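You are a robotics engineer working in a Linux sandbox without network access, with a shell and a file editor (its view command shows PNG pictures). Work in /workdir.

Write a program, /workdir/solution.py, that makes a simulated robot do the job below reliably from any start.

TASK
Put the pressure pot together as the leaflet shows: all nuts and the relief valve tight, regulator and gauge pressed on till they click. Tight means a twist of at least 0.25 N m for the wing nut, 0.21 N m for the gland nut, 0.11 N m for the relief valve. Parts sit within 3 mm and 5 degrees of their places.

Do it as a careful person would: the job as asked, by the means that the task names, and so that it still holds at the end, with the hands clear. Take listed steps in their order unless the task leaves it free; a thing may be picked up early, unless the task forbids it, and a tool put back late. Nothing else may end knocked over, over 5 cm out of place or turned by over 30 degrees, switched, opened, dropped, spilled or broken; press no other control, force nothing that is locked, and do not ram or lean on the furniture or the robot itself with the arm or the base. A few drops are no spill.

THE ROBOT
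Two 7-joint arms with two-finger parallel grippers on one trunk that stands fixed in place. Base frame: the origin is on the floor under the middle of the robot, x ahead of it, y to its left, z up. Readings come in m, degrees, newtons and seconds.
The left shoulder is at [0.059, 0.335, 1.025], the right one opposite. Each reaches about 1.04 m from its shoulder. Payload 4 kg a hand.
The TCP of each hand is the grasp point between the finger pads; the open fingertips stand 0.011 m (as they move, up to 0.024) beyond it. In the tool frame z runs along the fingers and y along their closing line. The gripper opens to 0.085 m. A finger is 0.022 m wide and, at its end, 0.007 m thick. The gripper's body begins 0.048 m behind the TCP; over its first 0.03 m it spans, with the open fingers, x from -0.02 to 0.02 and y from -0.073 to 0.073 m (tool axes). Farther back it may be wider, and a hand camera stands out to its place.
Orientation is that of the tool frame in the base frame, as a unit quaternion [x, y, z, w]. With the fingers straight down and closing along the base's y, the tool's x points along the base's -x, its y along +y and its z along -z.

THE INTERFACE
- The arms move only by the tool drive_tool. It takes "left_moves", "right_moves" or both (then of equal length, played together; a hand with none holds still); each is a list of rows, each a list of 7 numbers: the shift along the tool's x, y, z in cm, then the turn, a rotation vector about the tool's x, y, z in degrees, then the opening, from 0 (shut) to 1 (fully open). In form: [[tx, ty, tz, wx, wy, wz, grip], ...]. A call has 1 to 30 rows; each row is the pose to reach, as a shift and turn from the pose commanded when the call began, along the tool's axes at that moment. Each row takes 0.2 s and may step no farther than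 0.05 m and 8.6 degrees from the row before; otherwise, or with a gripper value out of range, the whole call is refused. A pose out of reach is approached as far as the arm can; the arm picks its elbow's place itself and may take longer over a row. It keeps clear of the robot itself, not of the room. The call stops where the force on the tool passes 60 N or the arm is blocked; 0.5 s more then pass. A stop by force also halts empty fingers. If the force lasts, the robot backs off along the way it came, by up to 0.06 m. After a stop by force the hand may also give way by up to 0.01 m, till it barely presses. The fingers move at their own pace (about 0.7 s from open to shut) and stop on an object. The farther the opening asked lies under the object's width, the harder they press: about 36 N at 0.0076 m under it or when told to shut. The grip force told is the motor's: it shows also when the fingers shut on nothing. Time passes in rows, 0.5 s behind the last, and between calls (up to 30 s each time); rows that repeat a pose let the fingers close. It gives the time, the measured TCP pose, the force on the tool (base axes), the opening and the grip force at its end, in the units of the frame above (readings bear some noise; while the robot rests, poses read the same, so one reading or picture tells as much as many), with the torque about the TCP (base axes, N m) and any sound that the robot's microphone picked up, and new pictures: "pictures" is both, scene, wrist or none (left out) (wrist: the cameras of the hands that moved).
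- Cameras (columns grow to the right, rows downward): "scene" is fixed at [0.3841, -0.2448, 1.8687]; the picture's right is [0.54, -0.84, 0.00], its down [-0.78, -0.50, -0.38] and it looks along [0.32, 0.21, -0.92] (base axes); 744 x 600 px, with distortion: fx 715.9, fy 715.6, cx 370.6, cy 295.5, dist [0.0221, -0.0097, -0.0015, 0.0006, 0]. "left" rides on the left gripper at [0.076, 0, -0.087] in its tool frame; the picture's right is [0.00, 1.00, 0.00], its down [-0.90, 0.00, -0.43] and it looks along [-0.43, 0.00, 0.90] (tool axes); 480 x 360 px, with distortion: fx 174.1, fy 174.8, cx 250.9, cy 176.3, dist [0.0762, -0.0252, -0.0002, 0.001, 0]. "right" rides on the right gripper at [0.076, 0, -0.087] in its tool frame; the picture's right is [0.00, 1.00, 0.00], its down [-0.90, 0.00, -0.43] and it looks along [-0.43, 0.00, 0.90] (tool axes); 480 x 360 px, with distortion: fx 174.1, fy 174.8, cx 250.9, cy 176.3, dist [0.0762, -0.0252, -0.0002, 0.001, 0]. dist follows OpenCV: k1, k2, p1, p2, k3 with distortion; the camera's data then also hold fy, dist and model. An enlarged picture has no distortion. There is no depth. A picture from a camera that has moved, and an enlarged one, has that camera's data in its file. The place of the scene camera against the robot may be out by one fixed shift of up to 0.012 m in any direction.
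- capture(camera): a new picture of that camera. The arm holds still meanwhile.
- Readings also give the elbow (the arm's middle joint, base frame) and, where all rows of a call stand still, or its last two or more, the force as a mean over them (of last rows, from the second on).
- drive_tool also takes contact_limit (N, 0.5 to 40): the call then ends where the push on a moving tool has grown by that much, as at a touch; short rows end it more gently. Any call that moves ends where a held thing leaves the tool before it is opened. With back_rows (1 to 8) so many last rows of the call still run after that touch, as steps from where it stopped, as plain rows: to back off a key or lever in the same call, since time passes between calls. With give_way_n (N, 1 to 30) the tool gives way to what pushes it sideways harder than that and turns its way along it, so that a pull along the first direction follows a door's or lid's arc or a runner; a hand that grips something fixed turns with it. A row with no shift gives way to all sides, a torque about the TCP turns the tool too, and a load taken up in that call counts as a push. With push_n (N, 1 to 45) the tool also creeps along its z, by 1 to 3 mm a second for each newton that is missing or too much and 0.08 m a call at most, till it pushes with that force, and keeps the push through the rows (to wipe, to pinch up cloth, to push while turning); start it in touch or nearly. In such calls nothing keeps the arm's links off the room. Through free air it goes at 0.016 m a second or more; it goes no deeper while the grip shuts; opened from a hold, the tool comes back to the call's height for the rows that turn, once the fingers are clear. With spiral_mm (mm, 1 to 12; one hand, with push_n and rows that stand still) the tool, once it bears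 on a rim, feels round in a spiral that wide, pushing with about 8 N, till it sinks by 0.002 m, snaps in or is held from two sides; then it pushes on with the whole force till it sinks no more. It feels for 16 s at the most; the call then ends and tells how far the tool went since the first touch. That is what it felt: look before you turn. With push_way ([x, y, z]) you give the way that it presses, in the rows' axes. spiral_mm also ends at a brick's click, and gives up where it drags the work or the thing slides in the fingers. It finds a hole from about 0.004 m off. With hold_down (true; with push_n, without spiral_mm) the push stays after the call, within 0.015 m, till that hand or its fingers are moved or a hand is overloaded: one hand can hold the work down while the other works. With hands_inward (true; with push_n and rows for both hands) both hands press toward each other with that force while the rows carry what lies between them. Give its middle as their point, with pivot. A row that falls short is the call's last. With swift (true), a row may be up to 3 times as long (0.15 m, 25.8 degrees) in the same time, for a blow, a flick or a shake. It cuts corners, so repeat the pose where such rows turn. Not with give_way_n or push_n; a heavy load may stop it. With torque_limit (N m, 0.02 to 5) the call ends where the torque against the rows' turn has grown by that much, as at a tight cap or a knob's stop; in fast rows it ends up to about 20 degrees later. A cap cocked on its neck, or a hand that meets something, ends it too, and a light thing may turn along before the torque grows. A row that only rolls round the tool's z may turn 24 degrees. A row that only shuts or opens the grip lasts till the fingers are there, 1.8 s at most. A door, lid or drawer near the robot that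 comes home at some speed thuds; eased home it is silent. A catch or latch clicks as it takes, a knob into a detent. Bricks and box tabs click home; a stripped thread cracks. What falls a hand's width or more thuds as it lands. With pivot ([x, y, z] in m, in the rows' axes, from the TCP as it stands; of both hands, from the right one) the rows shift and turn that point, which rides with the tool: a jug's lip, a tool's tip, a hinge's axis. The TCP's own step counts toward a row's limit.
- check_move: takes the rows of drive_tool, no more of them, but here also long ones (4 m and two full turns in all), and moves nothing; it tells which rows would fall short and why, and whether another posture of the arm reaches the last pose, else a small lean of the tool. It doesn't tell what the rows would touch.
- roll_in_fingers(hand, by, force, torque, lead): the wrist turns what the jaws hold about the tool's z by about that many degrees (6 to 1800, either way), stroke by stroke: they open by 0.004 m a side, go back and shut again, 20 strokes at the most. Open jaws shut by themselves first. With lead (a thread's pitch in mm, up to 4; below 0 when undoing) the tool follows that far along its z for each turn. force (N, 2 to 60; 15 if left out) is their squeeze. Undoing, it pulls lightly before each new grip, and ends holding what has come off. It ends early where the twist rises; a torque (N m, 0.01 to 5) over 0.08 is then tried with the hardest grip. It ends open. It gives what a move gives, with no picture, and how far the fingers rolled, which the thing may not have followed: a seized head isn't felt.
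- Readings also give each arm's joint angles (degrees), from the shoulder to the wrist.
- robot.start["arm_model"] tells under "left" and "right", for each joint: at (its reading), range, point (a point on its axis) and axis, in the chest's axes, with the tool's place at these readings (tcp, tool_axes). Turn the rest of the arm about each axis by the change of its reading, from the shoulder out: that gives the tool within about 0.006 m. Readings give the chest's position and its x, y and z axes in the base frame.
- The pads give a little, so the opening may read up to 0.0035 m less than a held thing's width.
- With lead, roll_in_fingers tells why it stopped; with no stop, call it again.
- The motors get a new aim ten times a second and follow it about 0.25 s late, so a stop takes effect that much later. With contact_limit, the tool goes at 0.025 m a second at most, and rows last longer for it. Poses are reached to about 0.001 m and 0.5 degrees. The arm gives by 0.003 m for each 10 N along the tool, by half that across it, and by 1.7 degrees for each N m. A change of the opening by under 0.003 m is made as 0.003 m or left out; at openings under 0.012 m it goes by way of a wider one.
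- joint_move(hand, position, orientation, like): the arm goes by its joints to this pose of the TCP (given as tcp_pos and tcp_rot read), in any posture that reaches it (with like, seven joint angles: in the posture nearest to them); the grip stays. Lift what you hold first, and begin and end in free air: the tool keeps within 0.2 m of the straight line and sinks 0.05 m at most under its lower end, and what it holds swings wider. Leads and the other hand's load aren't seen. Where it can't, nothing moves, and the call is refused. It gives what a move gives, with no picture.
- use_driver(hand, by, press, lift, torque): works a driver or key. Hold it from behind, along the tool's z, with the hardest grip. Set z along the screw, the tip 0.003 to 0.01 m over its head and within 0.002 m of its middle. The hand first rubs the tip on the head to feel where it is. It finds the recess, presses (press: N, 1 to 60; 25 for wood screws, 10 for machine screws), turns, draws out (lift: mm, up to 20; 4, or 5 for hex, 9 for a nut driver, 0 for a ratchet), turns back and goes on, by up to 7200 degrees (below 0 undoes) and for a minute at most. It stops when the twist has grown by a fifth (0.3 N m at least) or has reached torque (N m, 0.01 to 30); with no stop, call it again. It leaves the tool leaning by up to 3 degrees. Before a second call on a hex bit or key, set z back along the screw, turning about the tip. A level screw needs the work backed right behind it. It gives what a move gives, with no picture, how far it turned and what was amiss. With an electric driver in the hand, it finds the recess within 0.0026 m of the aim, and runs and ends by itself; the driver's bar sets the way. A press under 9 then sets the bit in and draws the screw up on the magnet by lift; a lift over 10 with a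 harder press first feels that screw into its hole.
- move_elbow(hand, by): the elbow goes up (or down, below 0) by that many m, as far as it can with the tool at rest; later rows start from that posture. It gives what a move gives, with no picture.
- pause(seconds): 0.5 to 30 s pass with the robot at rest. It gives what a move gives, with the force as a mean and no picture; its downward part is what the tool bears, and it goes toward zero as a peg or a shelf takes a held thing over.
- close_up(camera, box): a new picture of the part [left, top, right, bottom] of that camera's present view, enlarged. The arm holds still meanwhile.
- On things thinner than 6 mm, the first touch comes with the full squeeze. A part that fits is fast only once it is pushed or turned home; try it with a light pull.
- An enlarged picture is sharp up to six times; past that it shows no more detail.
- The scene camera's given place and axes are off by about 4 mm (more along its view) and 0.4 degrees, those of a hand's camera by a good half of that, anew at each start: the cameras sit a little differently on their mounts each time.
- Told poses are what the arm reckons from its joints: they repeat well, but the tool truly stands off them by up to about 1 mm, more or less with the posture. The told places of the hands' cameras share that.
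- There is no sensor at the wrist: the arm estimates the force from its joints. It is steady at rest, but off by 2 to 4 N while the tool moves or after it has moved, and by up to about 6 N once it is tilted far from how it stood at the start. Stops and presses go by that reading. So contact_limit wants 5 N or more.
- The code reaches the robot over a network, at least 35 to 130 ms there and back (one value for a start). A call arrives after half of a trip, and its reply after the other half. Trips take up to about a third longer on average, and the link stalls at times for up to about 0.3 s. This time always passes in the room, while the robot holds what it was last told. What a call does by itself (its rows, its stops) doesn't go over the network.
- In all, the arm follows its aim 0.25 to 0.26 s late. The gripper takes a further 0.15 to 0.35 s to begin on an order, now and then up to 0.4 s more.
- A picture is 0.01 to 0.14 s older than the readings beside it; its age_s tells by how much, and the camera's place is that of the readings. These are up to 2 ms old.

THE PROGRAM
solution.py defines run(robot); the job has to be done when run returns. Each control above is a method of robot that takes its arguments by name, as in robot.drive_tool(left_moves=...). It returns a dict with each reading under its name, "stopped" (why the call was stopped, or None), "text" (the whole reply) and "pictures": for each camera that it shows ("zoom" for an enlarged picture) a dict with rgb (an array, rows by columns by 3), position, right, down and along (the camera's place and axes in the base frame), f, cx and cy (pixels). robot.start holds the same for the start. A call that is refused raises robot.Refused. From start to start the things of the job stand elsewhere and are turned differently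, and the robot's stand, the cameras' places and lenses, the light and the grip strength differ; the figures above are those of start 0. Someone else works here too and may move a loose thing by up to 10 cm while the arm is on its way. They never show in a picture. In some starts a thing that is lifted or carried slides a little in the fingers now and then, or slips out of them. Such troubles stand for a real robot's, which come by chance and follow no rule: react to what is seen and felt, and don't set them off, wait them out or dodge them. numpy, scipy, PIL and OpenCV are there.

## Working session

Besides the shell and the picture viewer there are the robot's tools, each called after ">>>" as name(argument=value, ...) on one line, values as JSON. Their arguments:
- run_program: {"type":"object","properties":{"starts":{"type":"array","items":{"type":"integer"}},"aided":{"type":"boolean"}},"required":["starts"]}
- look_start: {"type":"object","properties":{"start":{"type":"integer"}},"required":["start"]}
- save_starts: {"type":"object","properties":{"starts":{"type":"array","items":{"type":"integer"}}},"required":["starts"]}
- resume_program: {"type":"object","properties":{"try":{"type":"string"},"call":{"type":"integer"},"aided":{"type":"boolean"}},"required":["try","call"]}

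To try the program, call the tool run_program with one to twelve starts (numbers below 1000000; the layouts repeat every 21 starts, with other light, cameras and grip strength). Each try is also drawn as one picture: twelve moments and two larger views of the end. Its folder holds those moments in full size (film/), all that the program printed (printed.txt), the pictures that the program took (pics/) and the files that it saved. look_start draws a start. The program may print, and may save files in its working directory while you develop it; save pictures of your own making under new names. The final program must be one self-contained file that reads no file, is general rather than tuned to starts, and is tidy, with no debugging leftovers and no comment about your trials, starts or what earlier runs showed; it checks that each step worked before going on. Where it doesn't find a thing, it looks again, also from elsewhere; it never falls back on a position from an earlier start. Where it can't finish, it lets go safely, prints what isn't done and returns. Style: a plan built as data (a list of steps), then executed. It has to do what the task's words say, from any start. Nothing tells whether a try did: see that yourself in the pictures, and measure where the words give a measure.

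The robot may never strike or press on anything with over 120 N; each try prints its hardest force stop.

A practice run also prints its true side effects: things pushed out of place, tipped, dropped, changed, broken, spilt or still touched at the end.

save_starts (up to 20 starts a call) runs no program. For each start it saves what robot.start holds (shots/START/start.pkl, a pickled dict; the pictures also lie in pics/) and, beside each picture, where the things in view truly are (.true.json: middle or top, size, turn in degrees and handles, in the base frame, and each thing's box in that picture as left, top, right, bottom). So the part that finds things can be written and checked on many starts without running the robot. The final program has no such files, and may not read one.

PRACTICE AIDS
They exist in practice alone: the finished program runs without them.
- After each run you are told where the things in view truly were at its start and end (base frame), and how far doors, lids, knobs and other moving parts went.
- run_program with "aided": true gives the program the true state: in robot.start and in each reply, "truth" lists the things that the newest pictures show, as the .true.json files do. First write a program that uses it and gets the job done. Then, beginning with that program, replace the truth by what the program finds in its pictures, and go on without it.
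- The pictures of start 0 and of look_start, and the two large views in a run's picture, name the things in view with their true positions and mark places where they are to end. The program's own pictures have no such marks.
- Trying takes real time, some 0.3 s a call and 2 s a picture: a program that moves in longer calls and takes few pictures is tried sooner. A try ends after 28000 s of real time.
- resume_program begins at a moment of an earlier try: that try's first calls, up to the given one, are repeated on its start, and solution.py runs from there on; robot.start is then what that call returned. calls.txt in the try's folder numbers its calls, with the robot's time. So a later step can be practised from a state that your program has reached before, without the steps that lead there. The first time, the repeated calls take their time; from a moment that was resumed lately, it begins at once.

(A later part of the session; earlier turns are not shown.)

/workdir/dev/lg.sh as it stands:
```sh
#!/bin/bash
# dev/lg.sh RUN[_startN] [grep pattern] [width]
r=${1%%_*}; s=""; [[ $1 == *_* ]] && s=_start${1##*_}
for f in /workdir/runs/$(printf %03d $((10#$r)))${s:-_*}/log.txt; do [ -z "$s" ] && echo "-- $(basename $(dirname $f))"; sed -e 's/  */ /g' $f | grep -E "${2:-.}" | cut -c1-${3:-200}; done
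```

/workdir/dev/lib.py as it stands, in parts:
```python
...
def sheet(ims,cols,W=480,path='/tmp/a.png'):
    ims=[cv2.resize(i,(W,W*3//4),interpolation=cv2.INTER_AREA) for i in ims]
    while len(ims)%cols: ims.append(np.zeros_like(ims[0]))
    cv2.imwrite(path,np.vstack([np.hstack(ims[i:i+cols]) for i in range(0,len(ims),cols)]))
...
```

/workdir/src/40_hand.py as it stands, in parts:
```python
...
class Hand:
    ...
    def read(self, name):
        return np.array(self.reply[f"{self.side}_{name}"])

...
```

>>> run_program(starts=[120,121,122,123,124,125,126,127,128,129,130,131], aided=true)

```text
start 120: the program ran to its end; ended at 1822 s after 1138 calls; force stops 0; side effects: none; picture: runs/032_start120/film.png
truly, at the start (base frame, m): pressure pot middle [0.68, -0.006, 0.803], turned -96.0 degrees; pot liner middle [0.746, -0.206, 0.787], turned -100.0 degrees; lid gasket middle [0.757, -0.421, 0.754], turned -120.0 degrees; pot lid middle [0.753, 0.296, 0.757], turned -83.0 degrees; pick-up tube middle [0.583, 0.384, 0.824], turned -96.0 degrees; clamp washer middle [0.54, -0.199, 0.758], turned -85.0 degrees; clamp washer middle [0.545, -0.264, 0.758], turned -85.0 degrees; clamp washer middle [0.55, -0.329, 0.758], turned -85.0 degrees; wing nut middle [0.595, -0.195, 0.758], turned -85.0 degrees; wing nut middle [0.6, -0.259, 0.758], turned -85.0 degrees; wing nut middle [0.605, -0.324, 0.758], turned -85.0 degrees; gland nut middle [0.576, 0.321, 0.756], turned -96.0 degrees; relief valve middle [0.571, 0.27, 0.766], turned -96.0 degrees; air regulator middle [0.565, 0.221, 0.777], turned -96.0 degrees; air gauge middle [0.558, 0.155, 0.766], turned -96.0 degrees; nut board middle [0.573, -0.262, 0.748], turned -85.0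 degrees
truly, at the end (base frame, m): pressure pot middle [0.561, -0.031, 0.803], turned -137.0 degrees; pot liner middle [0.562, -0.031, 0.792], turned -163.0 degrees; lid gasket middle [0.561, -0.031, 0.842], turned -137.0 degrees; pot lid middle [0.562, -0.031, 0.861], turned -137.0 degrees; pick-up tube middle [0.562, -0.031, 0.832], turned -129.0 degrees; clamp washer middle [0.618, -0.093, 0.852], turned -123.0 degrees; clamp washer middle [0.586, 0.048, 0.852], turned -106.0 degrees; clamp washer middle [0.481, -0.049, 0.852], turned -102.0 degrees; wing nut middle [0.617, -0.092, 0.864], turned 163.0 degrees; wing nut middle [0.586, 0.048, 0.864], turned -161.0 degrees; wing nut middle [0.48, -0.049, 0.864], turned 11.0 degrees; gland nut middle [0.562, -0.031, 0.878], turned -108.0 degrees; relief valve middle [0.531, 0.003, 0.876], turned -129.0 degrees; air regulator middle [0.611, -0.019, 0.887], turned -137.0 degrees; air gauge middle [0.55, -0.074, 0.876], turned -138.0 degrees; fittings block middle [0.57, 0.265, 0.762], turned -96.0 degrees
trouble: the closed pot isn't where it was

start 121: the program ran to its end; ended at 1706 s after 1009 calls; force stops 0; side effects: none; picture: runs/032_start121/film.png
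truly, at the start (base frame, m): pressure pot middle [0.714, -0.023, 0.803], turned -95.0 degrees; pot liner middle [0.743, -0.218, 0.787], turned -87.0 degrees; lid gasket middle [0.758, -0.423, 0.754], turned -73.0 degrees; pot lid middle [0.799, 0.267, 0.757], turned -91.0 degrees; pick-up tube middle [0.57, 0.37, 0.824], turned -81.0 degrees; clamp washer middle [0.559, -0.184, 0.758], turned -96.0 degrees; clamp washer middle [0.552, -0.249, 0.758], turned -96.0 degrees; clamp washer middle [0.545, -0.314, 0.758], turned -96.0 degrees; wing nut middle [0.614, -0.19, 0.758], turned -96.0 degrees; wing nut middle [0.606, -0.255, 0.758], turned -96.0 degrees; wing nut middle [0.599, -0.32, 0.758], turned -96.0 degrees; gland nut middle [0.581, 0.308, 0.756], turned -81.0 degrees; relief valve middle [0.589, 0.257, 0.766], turned -81.0 degrees; air regulator middle [0.597, 0.209, 0.777], turned -81.0 degrees; air gauge middle [0.607, 0.143, 0.766], turned -81.0 degrees; fittings block middle [0.59, 0.252, 0.762], turned -81.0 degrees
truly, at the end (base frame, m): pressure pot middle [0.551, -0.009, 0.803], turned -121.0 degrees; pot liner middle [0.552, -0.01, 0.792], turned -56.0 degrees; lid gasket middle [0.551, -0.009, 0.842], turned -74.0 degrees; pot lid middle [0.552, -0.009, 0.861], turned -121.0 degrees; pick-up tube middle [0.551, -0.008, 0.832], turned -127.0 degrees; clamp washer middle [0.622, -0.052, 0.852], turned -111.0 degrees; clamp washer middle [0.554, 0.074, 0.852], turned -94.0 degrees; clamp washer middle [0.479, -0.049, 0.852], turned -101.0 degrees; wing nut middle [0.622, -0.053, 0.864], turned 178.0 degrees; wing nut middle [0.554, 0.074, 0.864], turned -149.0 degrees; wing nut middle [0.479, -0.049, 0.864], turned -148.0 degrees; gland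 nut middle [0.552, -0.009, 0.878], turned -15.0 degrees; relief valve middle [0.513, 0.015, 0.876], turned -38.0 degrees; air regulator middle [0.595, 0.017, 0.887], turned -121.0 degrees; air gauge middle [0.552, -0.054, 0.876], turned -122.0 degrees; fittings block middle [0.59, 0.252, 0.762], turned -81.0 degrees
trouble: the closed pot isn't where it was

start 122: the program ran to its end; ended at 1734 s after 1063 calls; force stops 0; side effects: none; picture: runs/032_start122/film.png
truly, at the start (base frame, m): pressure pot middle [0.764, 0.017, 0.803], turned -93.0 degrees; pot liner middle [0.869, -0.199, 0.787], turned -75.0 degrees; lid gasket middle [0.748, -0.393, 0.754], turned -87.0 degrees; pot lid middle [0.764, 0.289, 0.757], turned -104.0 degrees; pick-up tube middle [0.584, 0.376, 0.824], turned -90.0 degrees; clamp washer middle [0.543, -0.2, 0.758], turned -83.0 degrees; clamp washer middle [0.551, -0.264, 0.758], turned -83.0 degrees; clamp washer middle [0.56, -0.329, 0.758], turned -83.0 degrees; wing nut middle [0.598, -0.193, 0.758], turned -83.0 degrees; wing nut middle [0.606, -0.257, 0.758], turned -83.0 degrees; wing nut middle [0.614, -0.322, 0.758], turned -83.0 degrees; gland nut middle [0.583, 0.313, 0.756], turned -90.0 degrees; relief valve middle [0.583, 0.261, 0.766], turned -90.0 degrees; air regulator middle [0.583, 0.213, 0.777], turned -90.0 degrees; air gauge middle [0.583, 0.146, 0.766], turned -90.0 degrees; fittings block middle [0.583, 0.256, 0.762], turned -90.0 degrees
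truly, at the end (base frame, m): pressure pot middle [0.547, -0.018, 0.803], turned -123.0 degrees; lid gasket middle [0.546, -0.017, 0.842], turned -74.0 degrees; pot lid middle [0.547, -0.018, 0.861], turned -123.0 degrees; pick-up tube middle [0.547, -0.018, 0.832], turned -123.0 degrees; clamp washer middle [0.617, -0.062, 0.852], turned -103.0 degrees; clamp washer middle [0.551, 0.066, 0.852], turned -88.0 degrees; clamp washer middle [0.473, -0.055, 0.852], turned -83.0 degrees; wing nut middle [0.616, -0.062, 0.864], turned 178.0 degrees; wing nut middle [0.55, 0.065, 0.864], turned -144.0 degrees; wing nut middle [0.473, -0.056, 0.864], turned -145.0 degrees; gland nut middle [0.547, -0.018, 0.878], turned -12.0 degrees; relief valve middle [0.508, 0.007, 0.876], turned -33.0 degrees; air regulator middle [0.591, 0.007, 0.887], turned -122.0 degrees; air gauge middle [0.546, -0.063, 0.876], turned -123.0 degrees; fittings block middle [0.583, 0.256, 0.762], turned -90.0 degrees; nut board middle [0.579, -0.261, 0.748], turned -83.0 degrees
trouble: the closed pot isn't where it was

start 123: the program ran to its end; ended at 869 s after 512 calls; force stops 0; side effects: none; picture: runs/032_start123/film.png
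truly, at the start (base frame, m): pressure pot middle [0.68, -0.018, 0.803], turned -82.0 degrees; pot liner middle [0.755, -0.213, 0.787], turned -85.0 degrees; lid gasket middle [0.827, -0.379, 0.754], turned -85.0 degrees; pot lid middle [0.826, 0.257, 0.757], turned -85.0 degrees; pick-up tube middle [0.595, 0.432, 0.824], turned -75.0 degrees; clamp washer middle [0.558, -0.212, 0.758], turned -84.0 degrees; clamp washer middle [0.564, -0.277, 0.758], turned -84.0 degrees; clamp washer middle [0.571, -0.342, 0.758], turned -84.0 degrees; wing nut middle [0.612, -0.207, 0.758], turned -84.0 degrees; wing nut middle [0.619, -0.271, 0.758], turned -84.0 degrees; wing nut middle [0.626, -0.336, 0.758], turned -84.0 degrees; gland nut middle [0.611, 0.371, 0.756], turned -75.0 degrees; relief valve middle [0.625, 0.321, 0.766], turned -75.0 degrees; air regulator middle [0.637, 0.274, 0.777], turned -75.0 degrees; air gauge middle [0.655, 0.21, 0.766], turned -75.0 degrees; fittings block middle [0.626, 0.316, 0.762], turned -75.0 degrees
truly, at the end (base frame, m): pressure pot middle [0.56, -0.021, 0.803], turned -105.0 degrees; pot liner middle [0.559, -0.022, 0.792], turned -39.0 degrees; lid gasket middle [0.559, -0.021, 0.842], turned -130.0 degrees; pot lid middle [0.56, -0.02, 0.861], turned -105.0 degrees; pick-up tube middle [0.595, 0.432, 0.824], turned -75.0 degrees; clamp washer middle [0.64, -0.042, 0.852], turned -89.0 degrees; clamp washer middle [0.538, 0.059, 0.852], turned -67.0 degrees; clamp washer middle [0.502, -0.08, 0.852], turned -64.0 degrees; wing nut middle [0.64, -0.042, 0.864], turned 166.0 degrees; wing nut middle [0.538, 0.059, 0.864], turned -66.0 degrees; wing nut middle [0.626, -0.336, 0.758], turned -84.0 degrees; gland nut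 middle [0.611, 0.371, 0.756], turned -75.0 degrees; relief valve middle [0.625, 0.321, 0.766], turned -75.0 degrees; air regulator middle [0.637, 0.274, 0.777], turned -75.0 degrees; air gauge middle [0.655, 0.21, 0.766], turned -75.0 degrees; fittings block middle [0.626, 0.316, 0.762], turned -75.0 degrees
trouble: the wing nut isn't where it was
trouble: the wing nut isn't where it was
trouble: the wing nut isn't where it was
trouble: the wing nut isn't where it was
trouble: the wing nut isn't where it was
trouble: the wing nut isn't where it was
trouble: the wing nut isn't where it was
FAILED

start 124: the program ran to its end; ended at 1065 s after 623 calls; force stops 0; side effects: none; picture: runs/032_start124/film.png
truly, at the start (base frame, m): pressure pot middle [0.763, -0.016, 0.803], turned -101.0 degrees; pot liner middle [0.765, -0.219, 0.787], turned -87.0 degrees; lid gasket middle [0.806, -0.386, 0.754], turned -86.0 degrees; pot lid middle [0.757, 0.216, 0.757], turned -93.0 degrees; pick-up tube middle [0.604, 0.43, 0.824], turned -95.0 degrees; clamp washer middle [0.587, -0.193, 0.758], turned -88.0 degrees; clamp washer middle [0.59, -0.258, 0.758], turned -88.0 degrees; clamp washer middle [0.592, -0.323, 0.758], turned -88.0 degrees; wing nut middle [0.642, -0.191, 0.758], turned -88.0 degrees; wing nut middle [0.645, -0.256, 0.758], turned -88.0 degrees; wing nut middle [0.647, -0.321, 0.758], turned -88.0 degrees; gland nut middle [0.599, 0.367, 0.756], turned -95.0 degrees; relief valve middle [0.595, 0.315, 0.766], turned -95.0 degrees; air regulator middle [0.591, 0.267, 0.777], turned -95.0 degrees; air gauge middle [0.586, 0.201, 0.766], turned -95.0 degrees; fittings block middle [0.595, 0.31, 0.762], turned -95.0 degrees
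truly, at the end (base frame, m): pressure pot middle [0.659, -0.015, 0.803], turned -123.0 degrees; pot liner middle [0.659, -0.016, 0.792], turned -15.0 degrees; lid gasket middle [0.66, -0.015, 0.842], turned 2.0 degrees; pot lid middle [0.659, -0.015, 0.861], turned -123.0 degrees; pick-up tube middle [0.604, 0.43, 0.824], turned -95.0 degrees; clamp washer middle [0.729, -0.06, 0.852], turned -93.0 degrees; clamp washer middle [0.664, 0.068, 0.852], turned -77.0 degrees; clamp washer middle [0.586, -0.053, 0.852], turned -74.0 degrees; wing nut middle [0.729, -0.06, 0.864], turned -101.0 degrees; wing nut middle [0.664, 0.068, 0.864], turned -79.0 degrees; wing nut middle [0.573, -0.04, 0.863], turned 129.0 degrees; gland nut middle [0.599, 0.367, 0.756], turned -95.0 degrees; relief valve middle [0.595, 0.315, 0.766], turned -95.0 degrees; air regulator middle [0.591, 0.267, 0.777], turned -95.0 degrees; air gauge middle [0.586, 0.201, 0.766], turned -95.0 degrees; fittings block middle [0.595, 0.31, 0.762], turned -95.0 degrees
trouble: the wing nut isn't where it was
trouble: the fingers didn't close on the wing nut
trouble: the wing nut isn't where it was
trouble: the wing nut isn't where it was
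trouble: the wing nut isn't where it was
trouble: the wing nut isn't where it was
trouble: the wing nut isn't where it was
FAILED

start 125: the program ran to its end; ended at 619 s after 450 calls; force stops 0; side effects: none; picture: runs/032_start125/film.png
truly, at the start (base frame, m): pressure pot middle [0.695, -0.003, 0.803], turned -82.0 degrees; pot liner middle [0.818, -0.215, 0.787], turned -93.0 degrees; lid gasket middle [0.817, -0.414, 0.754], turned -78.0 degrees; pot lid middle [0.762, 0.263, 0.757], turned -79.0 degrees; pick-up tube middle [0.585, 0.429, 0.824], turned -88.0 degrees; clamp washer middle [0.551, -0.207, 0.758], turned -88.0 degrees; clamp washer middle [0.554, -0.272, 0.758], turned -88.0 degrees; clamp washer middle [0.556, -0.337, 0.758], turned -88.0 degrees; wing nut middle [0.606, -0.205, 0.758], turned -88.0 degrees; wing nut middle [0.609, -0.27, 0.758], turned -88.0 degrees; wing nut middle [0.611, -0.335, 0.758], turned -88.0 degrees; gland nut middle [0.587, 0.366, 0.756], turned -88.0 degrees; relief valve middle [0.589, 0.314, 0.766], turned -88.0 degrees; air regulator middle [0.59, 0.265, 0.777], turned -88.0 degrees; air gauge middle [0.592, 0.199, 0.766], turned -88.0 degrees; fittings block middle [0.589, 0.309, 0.762], turned -88.0 degrees
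truly, at the end (base frame, m): pressure pot middle [0.576, -0.017, 0.803], turned -82.0 degrees; pot liner middle [0.576, -0.017, 0.792], turned -26.0 degrees; lid gasket middle [0.575, -0.017, 0.842], turned -100.0 degrees; pot lid middle [0.575, -0.017, 0.861], turned -82.0 degrees; pick-up tube middle [0.585, 0.429, 0.824], turned -88.0 degrees; clamp washer middle [0.659, -0.005, 0.852], turned -82.0 degrees; clamp washer middle [0.551, -0.273, 0.758], turned -75.0 degrees; clamp washer middle [0.558, -0.336, 0.758], turned -88.0 degrees; wing nut middle [0.608, -0.204, 0.758], turned -88.0 degrees; wing nut middle [0.61, -0.269, 0.758], turned -88.0 degrees; wing nut middle [0.613, -0.334, 0.758], turned -88.0 degrees; gland nut middle [0.587, 0.366, 0.756], turned -88.0 degrees; relief valve middle [0.589, 0.314, 0.766], turned -88.0 degrees; air regulator middle [0.59, 0.265, 0.777], turned -88.0 degrees; air gauge middle [0.592, 0.199, 0.766], turned -88.0 degrees; fittings block middle [0.589, 0.309, 0.762], turned -88.0 degrees
trouble: the liner isn't where it was
trouble: the washer slid in the fingers
trouble: the washer slid in the fingers
trouble: the washer slid in the fingers
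trouble: the washer slid in the fingers
trouble: the washer slid in the fingers
trouble: the washer slid in the fingers
trouble: the washer slid in the fingers
FAILED

start 126: the program ran to its end; ended at 1813 s after 1031 calls; force stops 0; side effects: none; picture: runs/032_start126/film.png
truly, at the start (base frame, m): pressure pot middle [0.706, -0.014, 0.803], turned -100.0 degrees; pot liner middle [0.755, -0.214, 0.787], turned -103.0 degrees; lid gasket middle [0.812, -0.411, 0.754], turned -69.0 degrees; pot lid middle [0.787, 0.264, 0.757], turned -114.0 degrees; pick-up tube middle [0.569, 0.38, 0.824], turned -90.0 degrees; clamp washer middle [0.554, -0.224, 0.758], turned -83.0 degrees; clamp washer middle [0.561, -0.289, 0.758], turned -83.0 degrees; clamp washer middle [0.568, -0.354, 0.758], turned -83.0 degrees; wing nut middle [0.608, -0.218, 0.758], turned -83.0 degrees; wing nut middle [0.616, -0.283, 0.758], turned -83.0 degrees; wing nut middle [0.623, -0.347, 0.758], turned -83.0 degrees; gland nut middle [0.569, 0.317, 0.756], turned -90.0 degrees; relief valve middle [0.569, 0.265, 0.766], turned -90.0 degrees; air regulator middle [0.568, 0.217, 0.777], turned -90.0 degrees; air gauge middle [0.568, 0.15, 0.766], turned -90.0 degrees; fittings block middle [0.569, 0.26, 0.762], turned -90.0 degrees
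truly, at the end (base frame, m): pressure pot middle [0.585, -0.02, 0.803], turned -139.0 degrees; pot liner middle [0.586, -0.019, 0.792], turned -169.0 degrees; lid gasket middle [0.585, -0.02, 0.842], turned -134.0 degrees; pot lid middle [0.585, -0.021, 0.861], turned -139.0 degrees; pick-up tube middle [0.585, -0.021, 0.832], turned -140.0 degrees; clamp washer middle [0.64, -0.083, 0.852], turned -106.0 degrees; clamp washer middle [0.612, 0.058, 0.852], turned -73.0 degrees; clamp washer middle [0.504, -0.036, 0.852], turned -96.0 degrees; wing nut middle [0.64, -0.083, 0.864], turned 177.0 degrees; wing nut middle [0.613, 0.058, 0.864], turned -140.0 degrees; wing nut middle [0.504, -0.036, 0.864], turned 11.0 degrees; gland nut middle [0.585, -0.021, 0.878], turned -14.0 degrees; relief valve middle [0.555, 0.013, 0.876], turned -49.0 degrees; air regulator middle [0.635, -0.01, 0.887], turned -137.0 degrees; air gauge middle [0.572, -0.064, 0.876], turned -139.0 degrees; fittings block middle [0.569, 0.26, 0.762], turned -90.0 degrees
trouble: the closed pot isn't where it was

start 127: the program ran to its end; ended at 2007 s after 1342 calls; force stops 0; side effects: none; picture: runs/032_start127/film.png
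truly, at the start (base frame, m): pressure pot middle [0.672, -0.01, 0.803], turned -75.0 degrees; pot liner middle [0.815, -0.222, 0.787], turned -91.0 degrees; lid gasket middle [0.789, -0.395, 0.754], turned -97.0 degrees; pot lid middle [0.779, 0.258, 0.757], turned -88.0 degrees; pick-up tube middle [0.626, 0.429, 0.824], turned -94.0 degrees; clamp washer middle [0.557, -0.217, 0.758], turned -80.0 degrees; clamp washer middle [0.569, -0.281, 0.758], turned -80.0 degrees; clamp washer middle [0.581, -0.345, 0.758], turned -80.0 degrees; wing nut middle [0.612, -0.207, 0.758], turned -80.0 degrees; wing nut middle [0.623, -0.271, 0.758], turned -80.0 degrees; wing nut middle [0.635, -0.335, 0.758], turned -80.0 degrees; gland nut middle [0.622, 0.366, 0.756], turned -94.0 degrees; relief valve middle [0.618, 0.314, 0.766], turned -94.0 degrees; air regulator middle [0.615, 0.266, 0.777], turned -94.0 degrees; air gauge middle [0.611, 0.199, 0.766], turned -94.0 degrees; nut board middle [0.597, -0.276, 0.748], turned -80.0 degrees
truly, at the end (base frame, m): pressure pot middle [0.578, -0.016, 0.803], turned -102.0 degrees; pot liner middle [0.578, -0.017, 0.792], turned -119.0 degrees; lid gasket middle [0.578, -0.016, 0.842], turned -138.0 degrees; pot lid middle [0.578, -0.016, 0.861], turned -102.0 degrees; pick-up tube middle [0.577, -0.016, 0.832], turned -151.0 degrees; clamp washer middle [0.66, -0.033, 0.852], turned -94.0 degrees; clamp washer middle [0.553, 0.063, 0.852], turned -58.0 degrees; clamp washer middle [0.523, -0.078, 0.852], turned -74.0 degrees; wing nut middle [0.659, -0.033, 0.864], turned -25.0 degrees; wing nut middle [0.552, 0.063, 0.864], turned 83.0 degrees; wing nut middle [0.523, -0.078, 0.864], turned 48.0 degrees; gland nut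 middle [0.578, -0.016, 0.878], turned -113.0 degrees; relief valve middle [0.533, -0.006, 0.876], turned -91.0 degrees; air regulator middle [0.611, 0.023, 0.887], turned -101.0 degrees; air gauge middle [0.593, -0.058, 0.876], turned -103.0 degrees; fittings block middle [0.618, 0.309, 0.762], turned -94.0 degrees
trouble: the wing nut isn't where it was

start 128: the program ran to its end; ended at 1733 s after 1025 calls; force stops 0; side effects: none; picture: runs/032_start128/film.png
truly, at the start (base frame, m): pressure pot middle [0.684, -0.013, 0.803], turned -80.0 degrees; pot liner middle [0.776, -0.209, 0.787], turned -93.0 degrees; lid gasket middle [0.811, -0.389, 0.754], turned -100.0 degrees; pot lid middle [0.774, 0.227, 0.757], turned -79.0 degrees; pick-up tube middle [0.598, 0.385, 0.824], turned -104.0 degrees; clamp washer middle [0.555, -0.216, 0.758], turned -98.0 degrees; clamp washer middle [0.546, -0.281, 0.758], turned -98.0 degrees; clamp washer middle [0.537, -0.345, 0.758], turned -98.0 degrees; wing nut middle [0.609, -0.224, 0.758], turned -98.0 degrees; wing nut middle [0.6, -0.288, 0.758], turned -98.0 degrees; wing nut middle [0.591, -0.353, 0.758], turned -98.0 degrees; gland nut middle [0.583, 0.324, 0.756], turned -104.0 degrees; relief valve middle [0.571, 0.274, 0.766], turned -104.0 degrees; air regulator middle [0.559, 0.226, 0.777], turned -104.0 degrees; air gauge middle [0.543, 0.162, 0.766], turned -104.0 degrees; fittings block middle [0.569, 0.269, 0.762], turned -104.0 degrees
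truly, at the end (base frame, m): pressure pot middle [0.593, -0.027, 0.803], turned -122.0 degrees; pot liner middle [0.593, -0.028, 0.792], turned -51.0 degrees; lid gasket middle [0.592, -0.027, 0.842], turned -162.0 degrees; pot lid middle [0.594, -0.027, 0.861], turned -123.0 degrees; pick-up tube middle [0.593, -0.027, 0.832], turned -152.0 degrees; clamp washer middle [0.664, -0.072, 0.852], turned -129.0 degrees; clamp washer middle [0.596, 0.056, 0.852], turned -101.0 degrees; clamp washer middle [0.52, -0.065, 0.852], turned -119.0 degrees; wing nut middle [0.663, -0.072, 0.864], turned 179.0 degrees; wing nut middle [0.597, 0.056, 0.864], turned -177.0 degrees; wing nut middle [0.52, -0.065, 0.864], turned -17.0 degrees; gland nut middle [0.594, -0.027, 0.878], turned -130.0 degrees; relief valve middle [0.555, -0.003, 0.876], turned -121.0 degrees; air regulator middle [0.638, -0.003, 0.887], turned -122.0 degrees; air gauge middle [0.593, -0.072, 0.876], turned -124.0 degrees; fittings block middle [0.569, 0.269, 0.762], turned -104.0 degrees
trouble: the closed pot isn't where it was
trouble: the wing nut isn't where it was

start 129: the program ran to its end; ended at 1708 s after 1005 calls; force stops 0; side effects: none; picture: runs/032_start129/film.png
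truly, at the start (base frame, m): pressure pot middle [0.68, 0.002, 0.803], turned -86.0 degrees; pot liner middle [0.784, -0.181, 0.787], turned -91.0 degrees; lid gasket middle [0.773, -0.396, 0.754], turned -89.0 degrees; pot lid middle [0.773, 0.281, 0.757], turned -106.0 degrees; pick-up tube middle [0.587, 0.424, 0.824], turned -93.0 degrees; clamp washer middle [0.581, -0.189, 0.758], turned -85.0 degrees; clamp washer middle [0.587, -0.254, 0.758], turned -85.0 degrees; clamp washer middle [0.592, -0.319, 0.758], turned -85.0 degrees; wing nut middle [0.636, -0.185, 0.758], turned -85.0 degrees; wing nut middle [0.642, -0.249, 0.758], turned -85.0 degrees; wing nut middle [0.647, -0.314, 0.758], turned -85.0 degrees; gland nut middle [0.584, 0.361, 0.756], turned -93.0 degrees; relief valve middle [0.581, 0.309, 0.766], turned -93.0 degrees; air regulator middle [0.579, 0.261, 0.777], turned -93.0 degrees; air gauge middle [0.575, 0.194, 0.766], turned -93.0 degrees; fittings block middle [0.581, 0.304, 0.762], turned -93.0 degrees
truly, at the end (base frame, m): pressure pot middle [0.587, -0.012, 0.803], turned -132.0 degrees; pot liner middle [0.588, -0.013, 0.792], turned -132.0 degrees; lid gasket middle [0.586, -0.011, 0.842], turned -116.0 degrees; pot lid middle [0.587, -0.012, 0.861], turned -132.0 degrees; pick-up tube middle [0.587, -0.012, 0.832], turned -165.0 degrees; clamp washer middle [0.649, -0.068, 0.852], turned -115.0 degrees; clamp washer middle [0.604, 0.069, 0.852], turned -116.0 degrees; clamp washer middle [0.508, -0.038, 0.852], turned -95.0 degrees; wing nut middle [0.649, -0.067, 0.864], turned 155.0 degrees; wing nut middle [0.603, 0.069, 0.864], turned -132.0 degrees; wing nut middle [0.508, -0.038, 0.864], turned -162.0 degrees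; gland nut middle [0.587, -0.012, 0.878], turned -143.0 degrees; relief valve middle [0.552, 0.019, 0.876], turned -120.0 degrees; air regulator middle [0.634, 0.005, 0.887], turned -131.0 degrees; air gauge middle [0.579, -0.056, 0.876], turned -132.0 degrees; fittings block middle [0.581, 0.304, 0.762], turned -93.0 degrees
trouble: the liner isn't where it was
trouble: the liner isn't where it was
trouble: the liner isn't where it was
trouble: the liner isn't where it was

start 130: the program ran to its end; ended at 1726 s after 998 calls; force stops 0; side effects: none; picture: runs/032_start130/film.png
truly, at the start (base frame, m): pressure pot middle [0.679, -0.015, 0.803], turned -84.0 degrees; pot liner middle [0.783, -0.222, 0.787], turned -90.0 degrees; lid gasket middle [0.793, -0.406, 0.754], turned -92.0 degrees; pot lid middle [0.768, 0.297, 0.757], turned -83.0 degrees; pick-up tube middle [0.542, 0.419, 0.824], turned -81.0 degrees; clamp washer middle [0.587, -0.198, 0.758], turned -91.0 degrees; clamp washer middle [0.586, -0.263, 0.758], turned -91.0 degrees; clamp washer middle [0.586, -0.328, 0.758], turned -91.0 degrees; wing nut middle [0.642, -0.198, 0.758], turned -91.0 degrees; wing nut middle [0.641, -0.263, 0.758], turned -91.0 degrees; wing nut middle [0.641, -0.328, 0.758], turned -91.0 degrees; gland nut middle [0.552, 0.357, 0.756], turned -81.0 degrees; relief valve middle [0.56, 0.306, 0.766], turned -81.0 degrees; air regulator middle [0.567, 0.258, 0.777], turned -81.0 degrees; air gauge middle [0.577, 0.192, 0.766], turned -81.0 degrees; nut board middle [0.614, -0.263, 0.748], turned -91.0 degrees
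truly, at the end (base frame, m): pressure pot middle [0.562, -0.024, 0.803], turned -123.0 degrees; pot liner middle [0.561, -0.024, 0.792], turned -94.0 degrees; lid gasket middle [0.561, -0.023, 0.842], turned -141.0 degrees; pot lid middle [0.562, -0.024, 0.861], turned -123.0 degrees; pick-up tube middle [0.562, -0.024, 0.832], turned -145.0 degrees; clamp washer middle [0.632, -0.07, 0.852], turned -109.0 degrees; clamp washer middle [0.567, 0.06, 0.852], turned -57.0 degrees; clamp washer middle [0.488, -0.06, 0.852], turned -111.0 degrees; wing nut middle [0.632, -0.069, 0.864], turned 148.0 degrees; wing nut middle [0.567, 0.059, 0.864], turned -107.0 degrees; wing nut middle [0.488, -0.061, 0.864], turned -141.0 degrees; gland nut middle [0.562, -0.024, 0.878], turned -15.0 degrees; relief valve middle [0.524, 0.001, 0.876], turned -39.0 degrees; air regulator middle [0.607, 0.0, 0.887], turned -121.0 degrees; air gauge middle [0.561, -0.069, 0.876], turned -125.0 degrees; fittings block middle [0.56, 0.301, 0.762], turned -81.0 degrees
trouble: the washer slid in the fingers

start 131: the program ran to its end; ended at 2014 s after 1265 calls; force stops 0; side effects: none; picture: runs/032_start131/film.png
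truly, at the start (base frame, m): pressure pot middle [0.672, -0.011, 0.803], turned -89.0 degrees; pot liner middle [0.763, -0.197, 0.787], turned -95.0 degrees; lid gasket middle [0.779, -0.389, 0.754], turned -94.0 degrees; pot lid middle [0.826, 0.274, 0.757], turned -88.0 degrees; pick-up tube middle [0.637, 0.436, 0.824], turned -98.0 degrees; clamp washer middle [0.58, -0.198, 0.758], turned -94.0 degrees; clamp washer middle [0.576, -0.263, 0.758], turned -94.0 degrees; clamp washer middle [0.571, -0.328, 0.758], turned -94.0 degrees; wing nut middle [0.635, -0.202, 0.758], turned -94.0 degrees; wing nut middle [0.631, -0.267, 0.758], turned -94.0 degrees; wing nut middle [0.626, -0.332, 0.758], turned -94.0 degrees; gland nut middle [0.628, 0.373, 0.756], turned -98.0 degrees; relief valve middle [0.621, 0.322, 0.766], turned -98.0 degrees; air regulator middle [0.614, 0.274, 0.777], turned -98.0 degrees; air gauge middle [0.604, 0.208, 0.766], turned -98.0 degrees; nut board middle [0.604, -0.265, 0.748], turned -94.0 degrees
truly, at the end (base frame, m): pressure pot middle [0.58, -0.024, 0.803], turned -111.0 degrees; pot liner middle [0.58, -0.024, 0.792], turned -24.0 degrees; lid gasket middle [0.58, -0.023, 0.842], turned -100.0 degrees; pot lid middle [0.58, -0.024, 0.861], turned -111.0 degrees; pick-up tube middle [0.58, -0.023, 0.832], turned -150.0 degrees; clamp washer middle [0.658, -0.054, 0.852], turned -97.0 degrees; clamp washer middle [0.568, 0.059, 0.852], turned -84.0 degrees; clamp washer middle [0.516, -0.075, 0.852], turned -91.0 degrees; wing nut middle [0.658, -0.053, 0.864], turned -174.0 degrees; wing nut middle [0.567, 0.058, 0.864], turned -125.0 degrees; wing nut middle [0.516, -0.076, 0.864], turned -151.0 degrees; gland nut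 middle [0.58, -0.024, 0.878], turned 14.0 degrees; relief valve middle [0.537, -0.007, 0.876], turned -102.0 degrees; air regulator middle [0.614, 0.274, 0.777], turned -98.0 degrees; air gauge middle [0.665, 0.182, 0.761], turned -39.0 degrees; fittings block middle [0.62, 0.317, 0.762], turned -98.0 degrees
trouble: the gland nut slipped out of the fingers
trouble: the valve slid in the fingers
trouble: the gauge slipped out of the fingers
trouble: can't find the gauge
trouble: can't find the gauge
trouble: can't find the gauge
trouble: can't find the gauge
trouble: can't find the gauge
trouble: can't find the gauge
FAILED
```

```bash
cd /workdir; for s in 120 121 122 126 128; do echo "--- $s"; dev/lg.sh 032_$s . 150 | grep -B12 -m1 "closed pot isn't"; done
```

```text
--- 120
 #344 t579 r n3 (659.0 -12.4 882.1) yaw-126.8 ln0.4 F 0 -0 -0 Mz 0.26 gap16.5/33 q37,17 
 fit83 pot_follows closed pot (576.9 -2.0 740.0) yaw -6.6 tilt 0.0 q0.83 d-0.9-1.0+0.1 TRUE+0.1-0.0-0.0 y+1 t0
 #347 t582 r n3 (659.4 -12.0 882.1) yaw-146.6 ln0.1 F -0 -0 1 Mz 0.20 gap16.8/33 q36,-1 
 #350 t586 r n3 (659.2 -12.1 881.9) yaw-166.7 ln0.3 F 2 0 0 Mz 0.26 gap16.8/34 q37,-20 
 #353 t589 r n3 (659.3 -12.1 881.9) yaw173.8 ln0.3 F 1 -0 0 Mz 0.40 gap16.8/34 q36,-39 
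 fit84 pot_follows closed pot (611.6 55.4 739.9) yaw -54.8 tilt 0.0 q0.56 d-1.0-0.2-0.0 TRUE-34.6-57.4+0.1 y+49 t0
 #356 t592 r n1 (659.3 -12.1 881.9) yaw173.0 ln0.4 F 0 -1 0 Mz 0.03 gap45.9/0 q36,-40 
> inspect wing nut
 #357 t593 r n2 (659.0 -11.5 925.2) yaw173.0 ln0.4 F 1 -0 -2 Mz -0.01 gap45.9/0 q30,-39 
 #358 t594 r n1 (659.2 -11.4 925.3) yaw173.0 ln0.4 F 1 0 -1 Mz 0.00 gap45.9/0 q29,-39 
 tries 0.26 0.29
 fit85 check_pot closed pot (611.8 55.5 739.9) yaw -47.8 tilt 0.0 q0.29 d+0.3+0.2+0.0 TRUE-34.8-57.5+0.1 y+42 t0
!! trouble: the closed pot isn't where it was
--- 121
 fit83 pot_follows closed pot (571.2 -1.0 740.1) yaw -6.1 tilt 0.0 q0.77 d+0.1-0.8-0.0 TRUE-0.2-0.0-0.1 y+0 t0
 #350 t595 r n3 (653.7 -10.5 880.3) yaw-146.6 ln0.3 F 0 1 2 Mz 0.20 gap16.4/39 q39,3 
 fit84 pot_follows closed pot (571.4 -1.3 740.1) yaw -6.1 tilt 0.0 q0.90 d+0.3-1.2+0.0 TRUE-0.4+0.3-0.1 y+0 t0
 #353 t598 r n3 (653.8 -10.4 880.2) yaw-166.8 ln0.3 F 1 -1 2 Mz 0.31 gap16.8/40 q39,-16 
 #356 t602 r n3 (653.7 -10.5 880.2) yaw173.8 ln0.3 F 0 -2 2 Mz 0.46 gap16.8/40 q39,-34 
 fit85 pot_follows closed pot (606.9 57.7 740.1) yaw -55.5 tilt 0.0 q0.57 d+0.1-0.1+0.0 TRUE-35.9-58.7-0.1 y+49 t0
 #359 t605 r n1 (653.7 -10.5 880.2) yaw172.9 ln0.3 F -0 -0 2 Mz 0.00 gap46.0/0 q39,-35 
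> inspect wing nut
 #360 t606 r n2 (653.1 -9.6 925.0) yaw172.9 ln0.3 F -0 -1 1 Mz 0.06 gap46.0/0 q33,-35 
 #361 t607 r n1 (653.1 -9.6 924.9) yaw172.9 ln0.3 F -0 -1 1 Mz 0.11 gap46.0/0 q33,-35 
 tries 0.33 0.33
 fit86 check_pot closed pot (606.7 58.0 740.2) yaw -55.5 tilt 0.0 q0.33 d-0.1+0.3+0.0 TRUE-35.7-59.0-0.2 y+49 t0
!! trouble: the closed pot isn't where it was
--- 122
 #343 t577 r n3 (652.1 -10.8 881.4) yaw-105.0 ln0.3 F -0 -1 1 Mz 0.05 gap16.3/28 q38,39 
 #346 t581 r n3 (652.0 -10.7 881.4) yaw-125.0 ln0.6 F -2 -1 1 Mz -0.04 gap16.3/28 q38,21 
 #349 t584 r n3 (652.0 -10.4 881.3) yaw-145.0 ln0.3 F -1 1 1 Mz 0.10 gap16.6/28 q38,2 
 #352 t588 r n3 (652.1 -10.4 881.5) yaw-164.8 ln0.2 F 0 0 1 Mz 0.19 gap16.6/28 q39,-17 
 #355 t591 r n3 (652.1 -10.3 881.5) yaw175.5 ln0.3 F -0 1 1 Mz 0.48 gap17.3/28 q39,-36 
 fit81 pot_follows closed pot (605.6 55.9 740.0) yaw -53.8 tilt 0.0 q0.46 d+2.1-0.6+0.0 TRUE-35.6-58.9-0.0 y+49 t0
 #358 t594 r n1 (652.1 -10.3 881.5) yaw174.8 ln0.3 F -1 1 0 Mz 0.09 gap46.1/0 q39,-36 
> inspect wing nut
 #359 t595 r n2 (651.9 -10.6 925.5) yaw174.8 ln0.2 F -0 -0 0 Mz -0.04 gap46.1/0 q33,-36 
 #360 t596 r n1 (651.9 -10.6 925.2) yaw174.8 ln0.3 F -0 -0 1 Mz -0.07 gap46.1/0 q33,-36 
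 tries 0.30 0.27
 fit82 check_pot closed pot (604.8 55.2 740.1) yaw -53.9 tilt 0.0 q0.30 d-0.8-0.7+0.0 TRUE-34.8-58.2-0.1 y+49 t0
!! trouble: the closed pot isn't where it was
--- 126
 #344 t618 r n3 (661.6 -21.0 881.7) yaw-118.6 ln0.3 F 2 -1 -1 Mz -0.04 gap16.4/36 q37,24 
 #347 t622 r n3 (661.8 -20.6 881.6) yaw-138.5 ln0.1 F 2 1 0 Mz 0.14 gap16.8/36 q37,5 
 #350 t626 r n3 (661.7 -20.9 881.5) yaw-158.3 ln0.2 F 0 -1 0 Mz 0.12 gap16.8/36 q37,-14 
 #353 t630 r n3 (661.7 -20.8 881.5) yaw-178.2 ln0.0 F -1 -2 1 Mz 0.32 gap16.8/35 q37,-33 
 #356 t633 r n3 (661.8 -20.8 881.4) yaw161.7 ln0.2 F -2 -3 1 Mz 0.47 gap16.8/35 q37,-52 
 fit81 pot_follows closed pot (617.5 49.4 740.0) yaw -57.9 tilt 0.0 q0.70 d-1.0-0.5+0.0 TRUE-36.5-51.4+0.0 y+45 t0
 #359 t636 r n1 (662.0 -20.3 881.3) yaw161.4 ln0.4 F 0 -1 -0 Mz -0.01 gap46.1/0 q38,-52 
> inspect wing nut
 #360 t637 r n2 (661.1 -20.2 925.4) yaw161.4 ln0.4 F 1 0 -2 Mz -0.05 gap46.1/0 q32,-51 
 #361 t638 r n1 (661.2 -20.1 925.0) yaw161.4 ln0.3 F 1 0 -1 Mz -0.06 gap46.1/0 q32,-51 
 tries 0.27 0.32
 fit82 check_pot closed pot (617.6 49.4 740.0) yaw -50.8 tilt 0.0 q0.32 d+0.1-0.0+0.0 TRUE-36.6-51.4+0.0 y+38 t0
!! trouble: the closed pot isn't where it was
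--- 128
 #357 t605 r n3 (657.1 -2.4 882.0) yaw-86.0 ln0.2 F 1 0 -1 Mz 0.04 gap16.6/44 q34,61 
 #360 t608 r n3 (657.1 -2.3 882.0) yaw-105.8 ln0.1 F 1 -1 1 Mz -0.10 gap16.6/44 q35,42 
 #363 t612 r n3 (657.0 -2.7 882.0) yaw-126.1 ln0.2 F 2 -0 0 Mz 0.25 gap16.3/44 q35,23 
 #366 t616 r n3 (656.9 -2.6 881.9) yaw-145.9 ln0.3 F 2 -2 0 Mz 0.16 gap16.3/44 q36,4 
 #369 t619 r n3 (657.0 -2.6 881.9) yaw-165.9 ln0.4 F 0 0 1 Mz 0.22 gap16.6/44 q36,-15 
 fit83 pot_follows closed pot (574.8 6.1 740.1) yaw -5.9 tilt 0.0 q0.72 d-0.3+0.2+0.0 TRUE+0.2-23.1-0.1 y+16 t0
 #372 t622 r n1 (657.1 -2.6 881.9) yaw-166.0 ln0.3 F 1 1 0 Mz 0.05 gap46.4/0 q36,-15 
> inspect wing nut
 #373 t623 r n2 (656.5 -2.4 925.9) yaw-166.0 ln0.3 F -0 -1 -3 Mz 0.05 gap46.4/0 q30,-15 
 #374 t624 r n1 (656.5 -2.5 925.5) yaw-166.0 ln0.3 F -0 -1 -2 Mz 0.09 gap46.4/0 q30,-15 
 tries 0.37 0.37
 fit84 check_pot closed pot (574.5 5.7 740.1) yaw -5.8 tilt 0.0 q0.37 d-0.2-0.4+0.0 TRUE+0.5-22.7-0.1 y+16 t0
!! trouble: the closed pot isn't where it was
```

```bash
cd /workdir; cat dev/fits.py | head -20; python3 - <<'E'
exec(open('/workdir/dev/lib.py').read())
fs=['032_start120/fit083_0','032_start120/fit084_0','032_start121/fit085_0','032_start126/fit081_0','032_start128/fit083_0','032_start122/fit081_0']
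sheet([cv2.imread('/workdir/runs/%s.jpg'%f) for f in fs],3,480)
E
```

```text
import sys,glob,cv2,numpy as np,os
run=sys.argv[1]
run=sorted(glob.glob('/workdir/runs/*'))[int(run)] if run.startswith('-') else glob.glob('/workdir/runs/%03d_*%s'%(int(run.split('_')[0]),'start'+run.split('_')[1] if '_' in run else ''))[0]
f=[]
for part in sys.argv[2].split(','):
    a,b=(part.split('-')*2)[:2]
    for i in range(int(a),int(b)+1): f+=sorted(glob.glob(run+'/fit%03d_*.jpg'%i))
cols=int(sys.argv[3]) if len(sys.argv)>3 else 3; W=int(sys.argv[4]) if len(sys.argv)>4 else 480
ims=[cv2.resize(cv2.imread(x),(W,W*3//4),interpolation=cv2.INTER_AREA) for x in f]
while len(ims)%cols: ims.append(np.zeros_like(ims[0]))
cv2.imwrite('/tmp/a.png',np.vstack([np.hstack(ims[i:i+cols]) for i in range(0,len(ims),cols)])); print(run,len(f))
```

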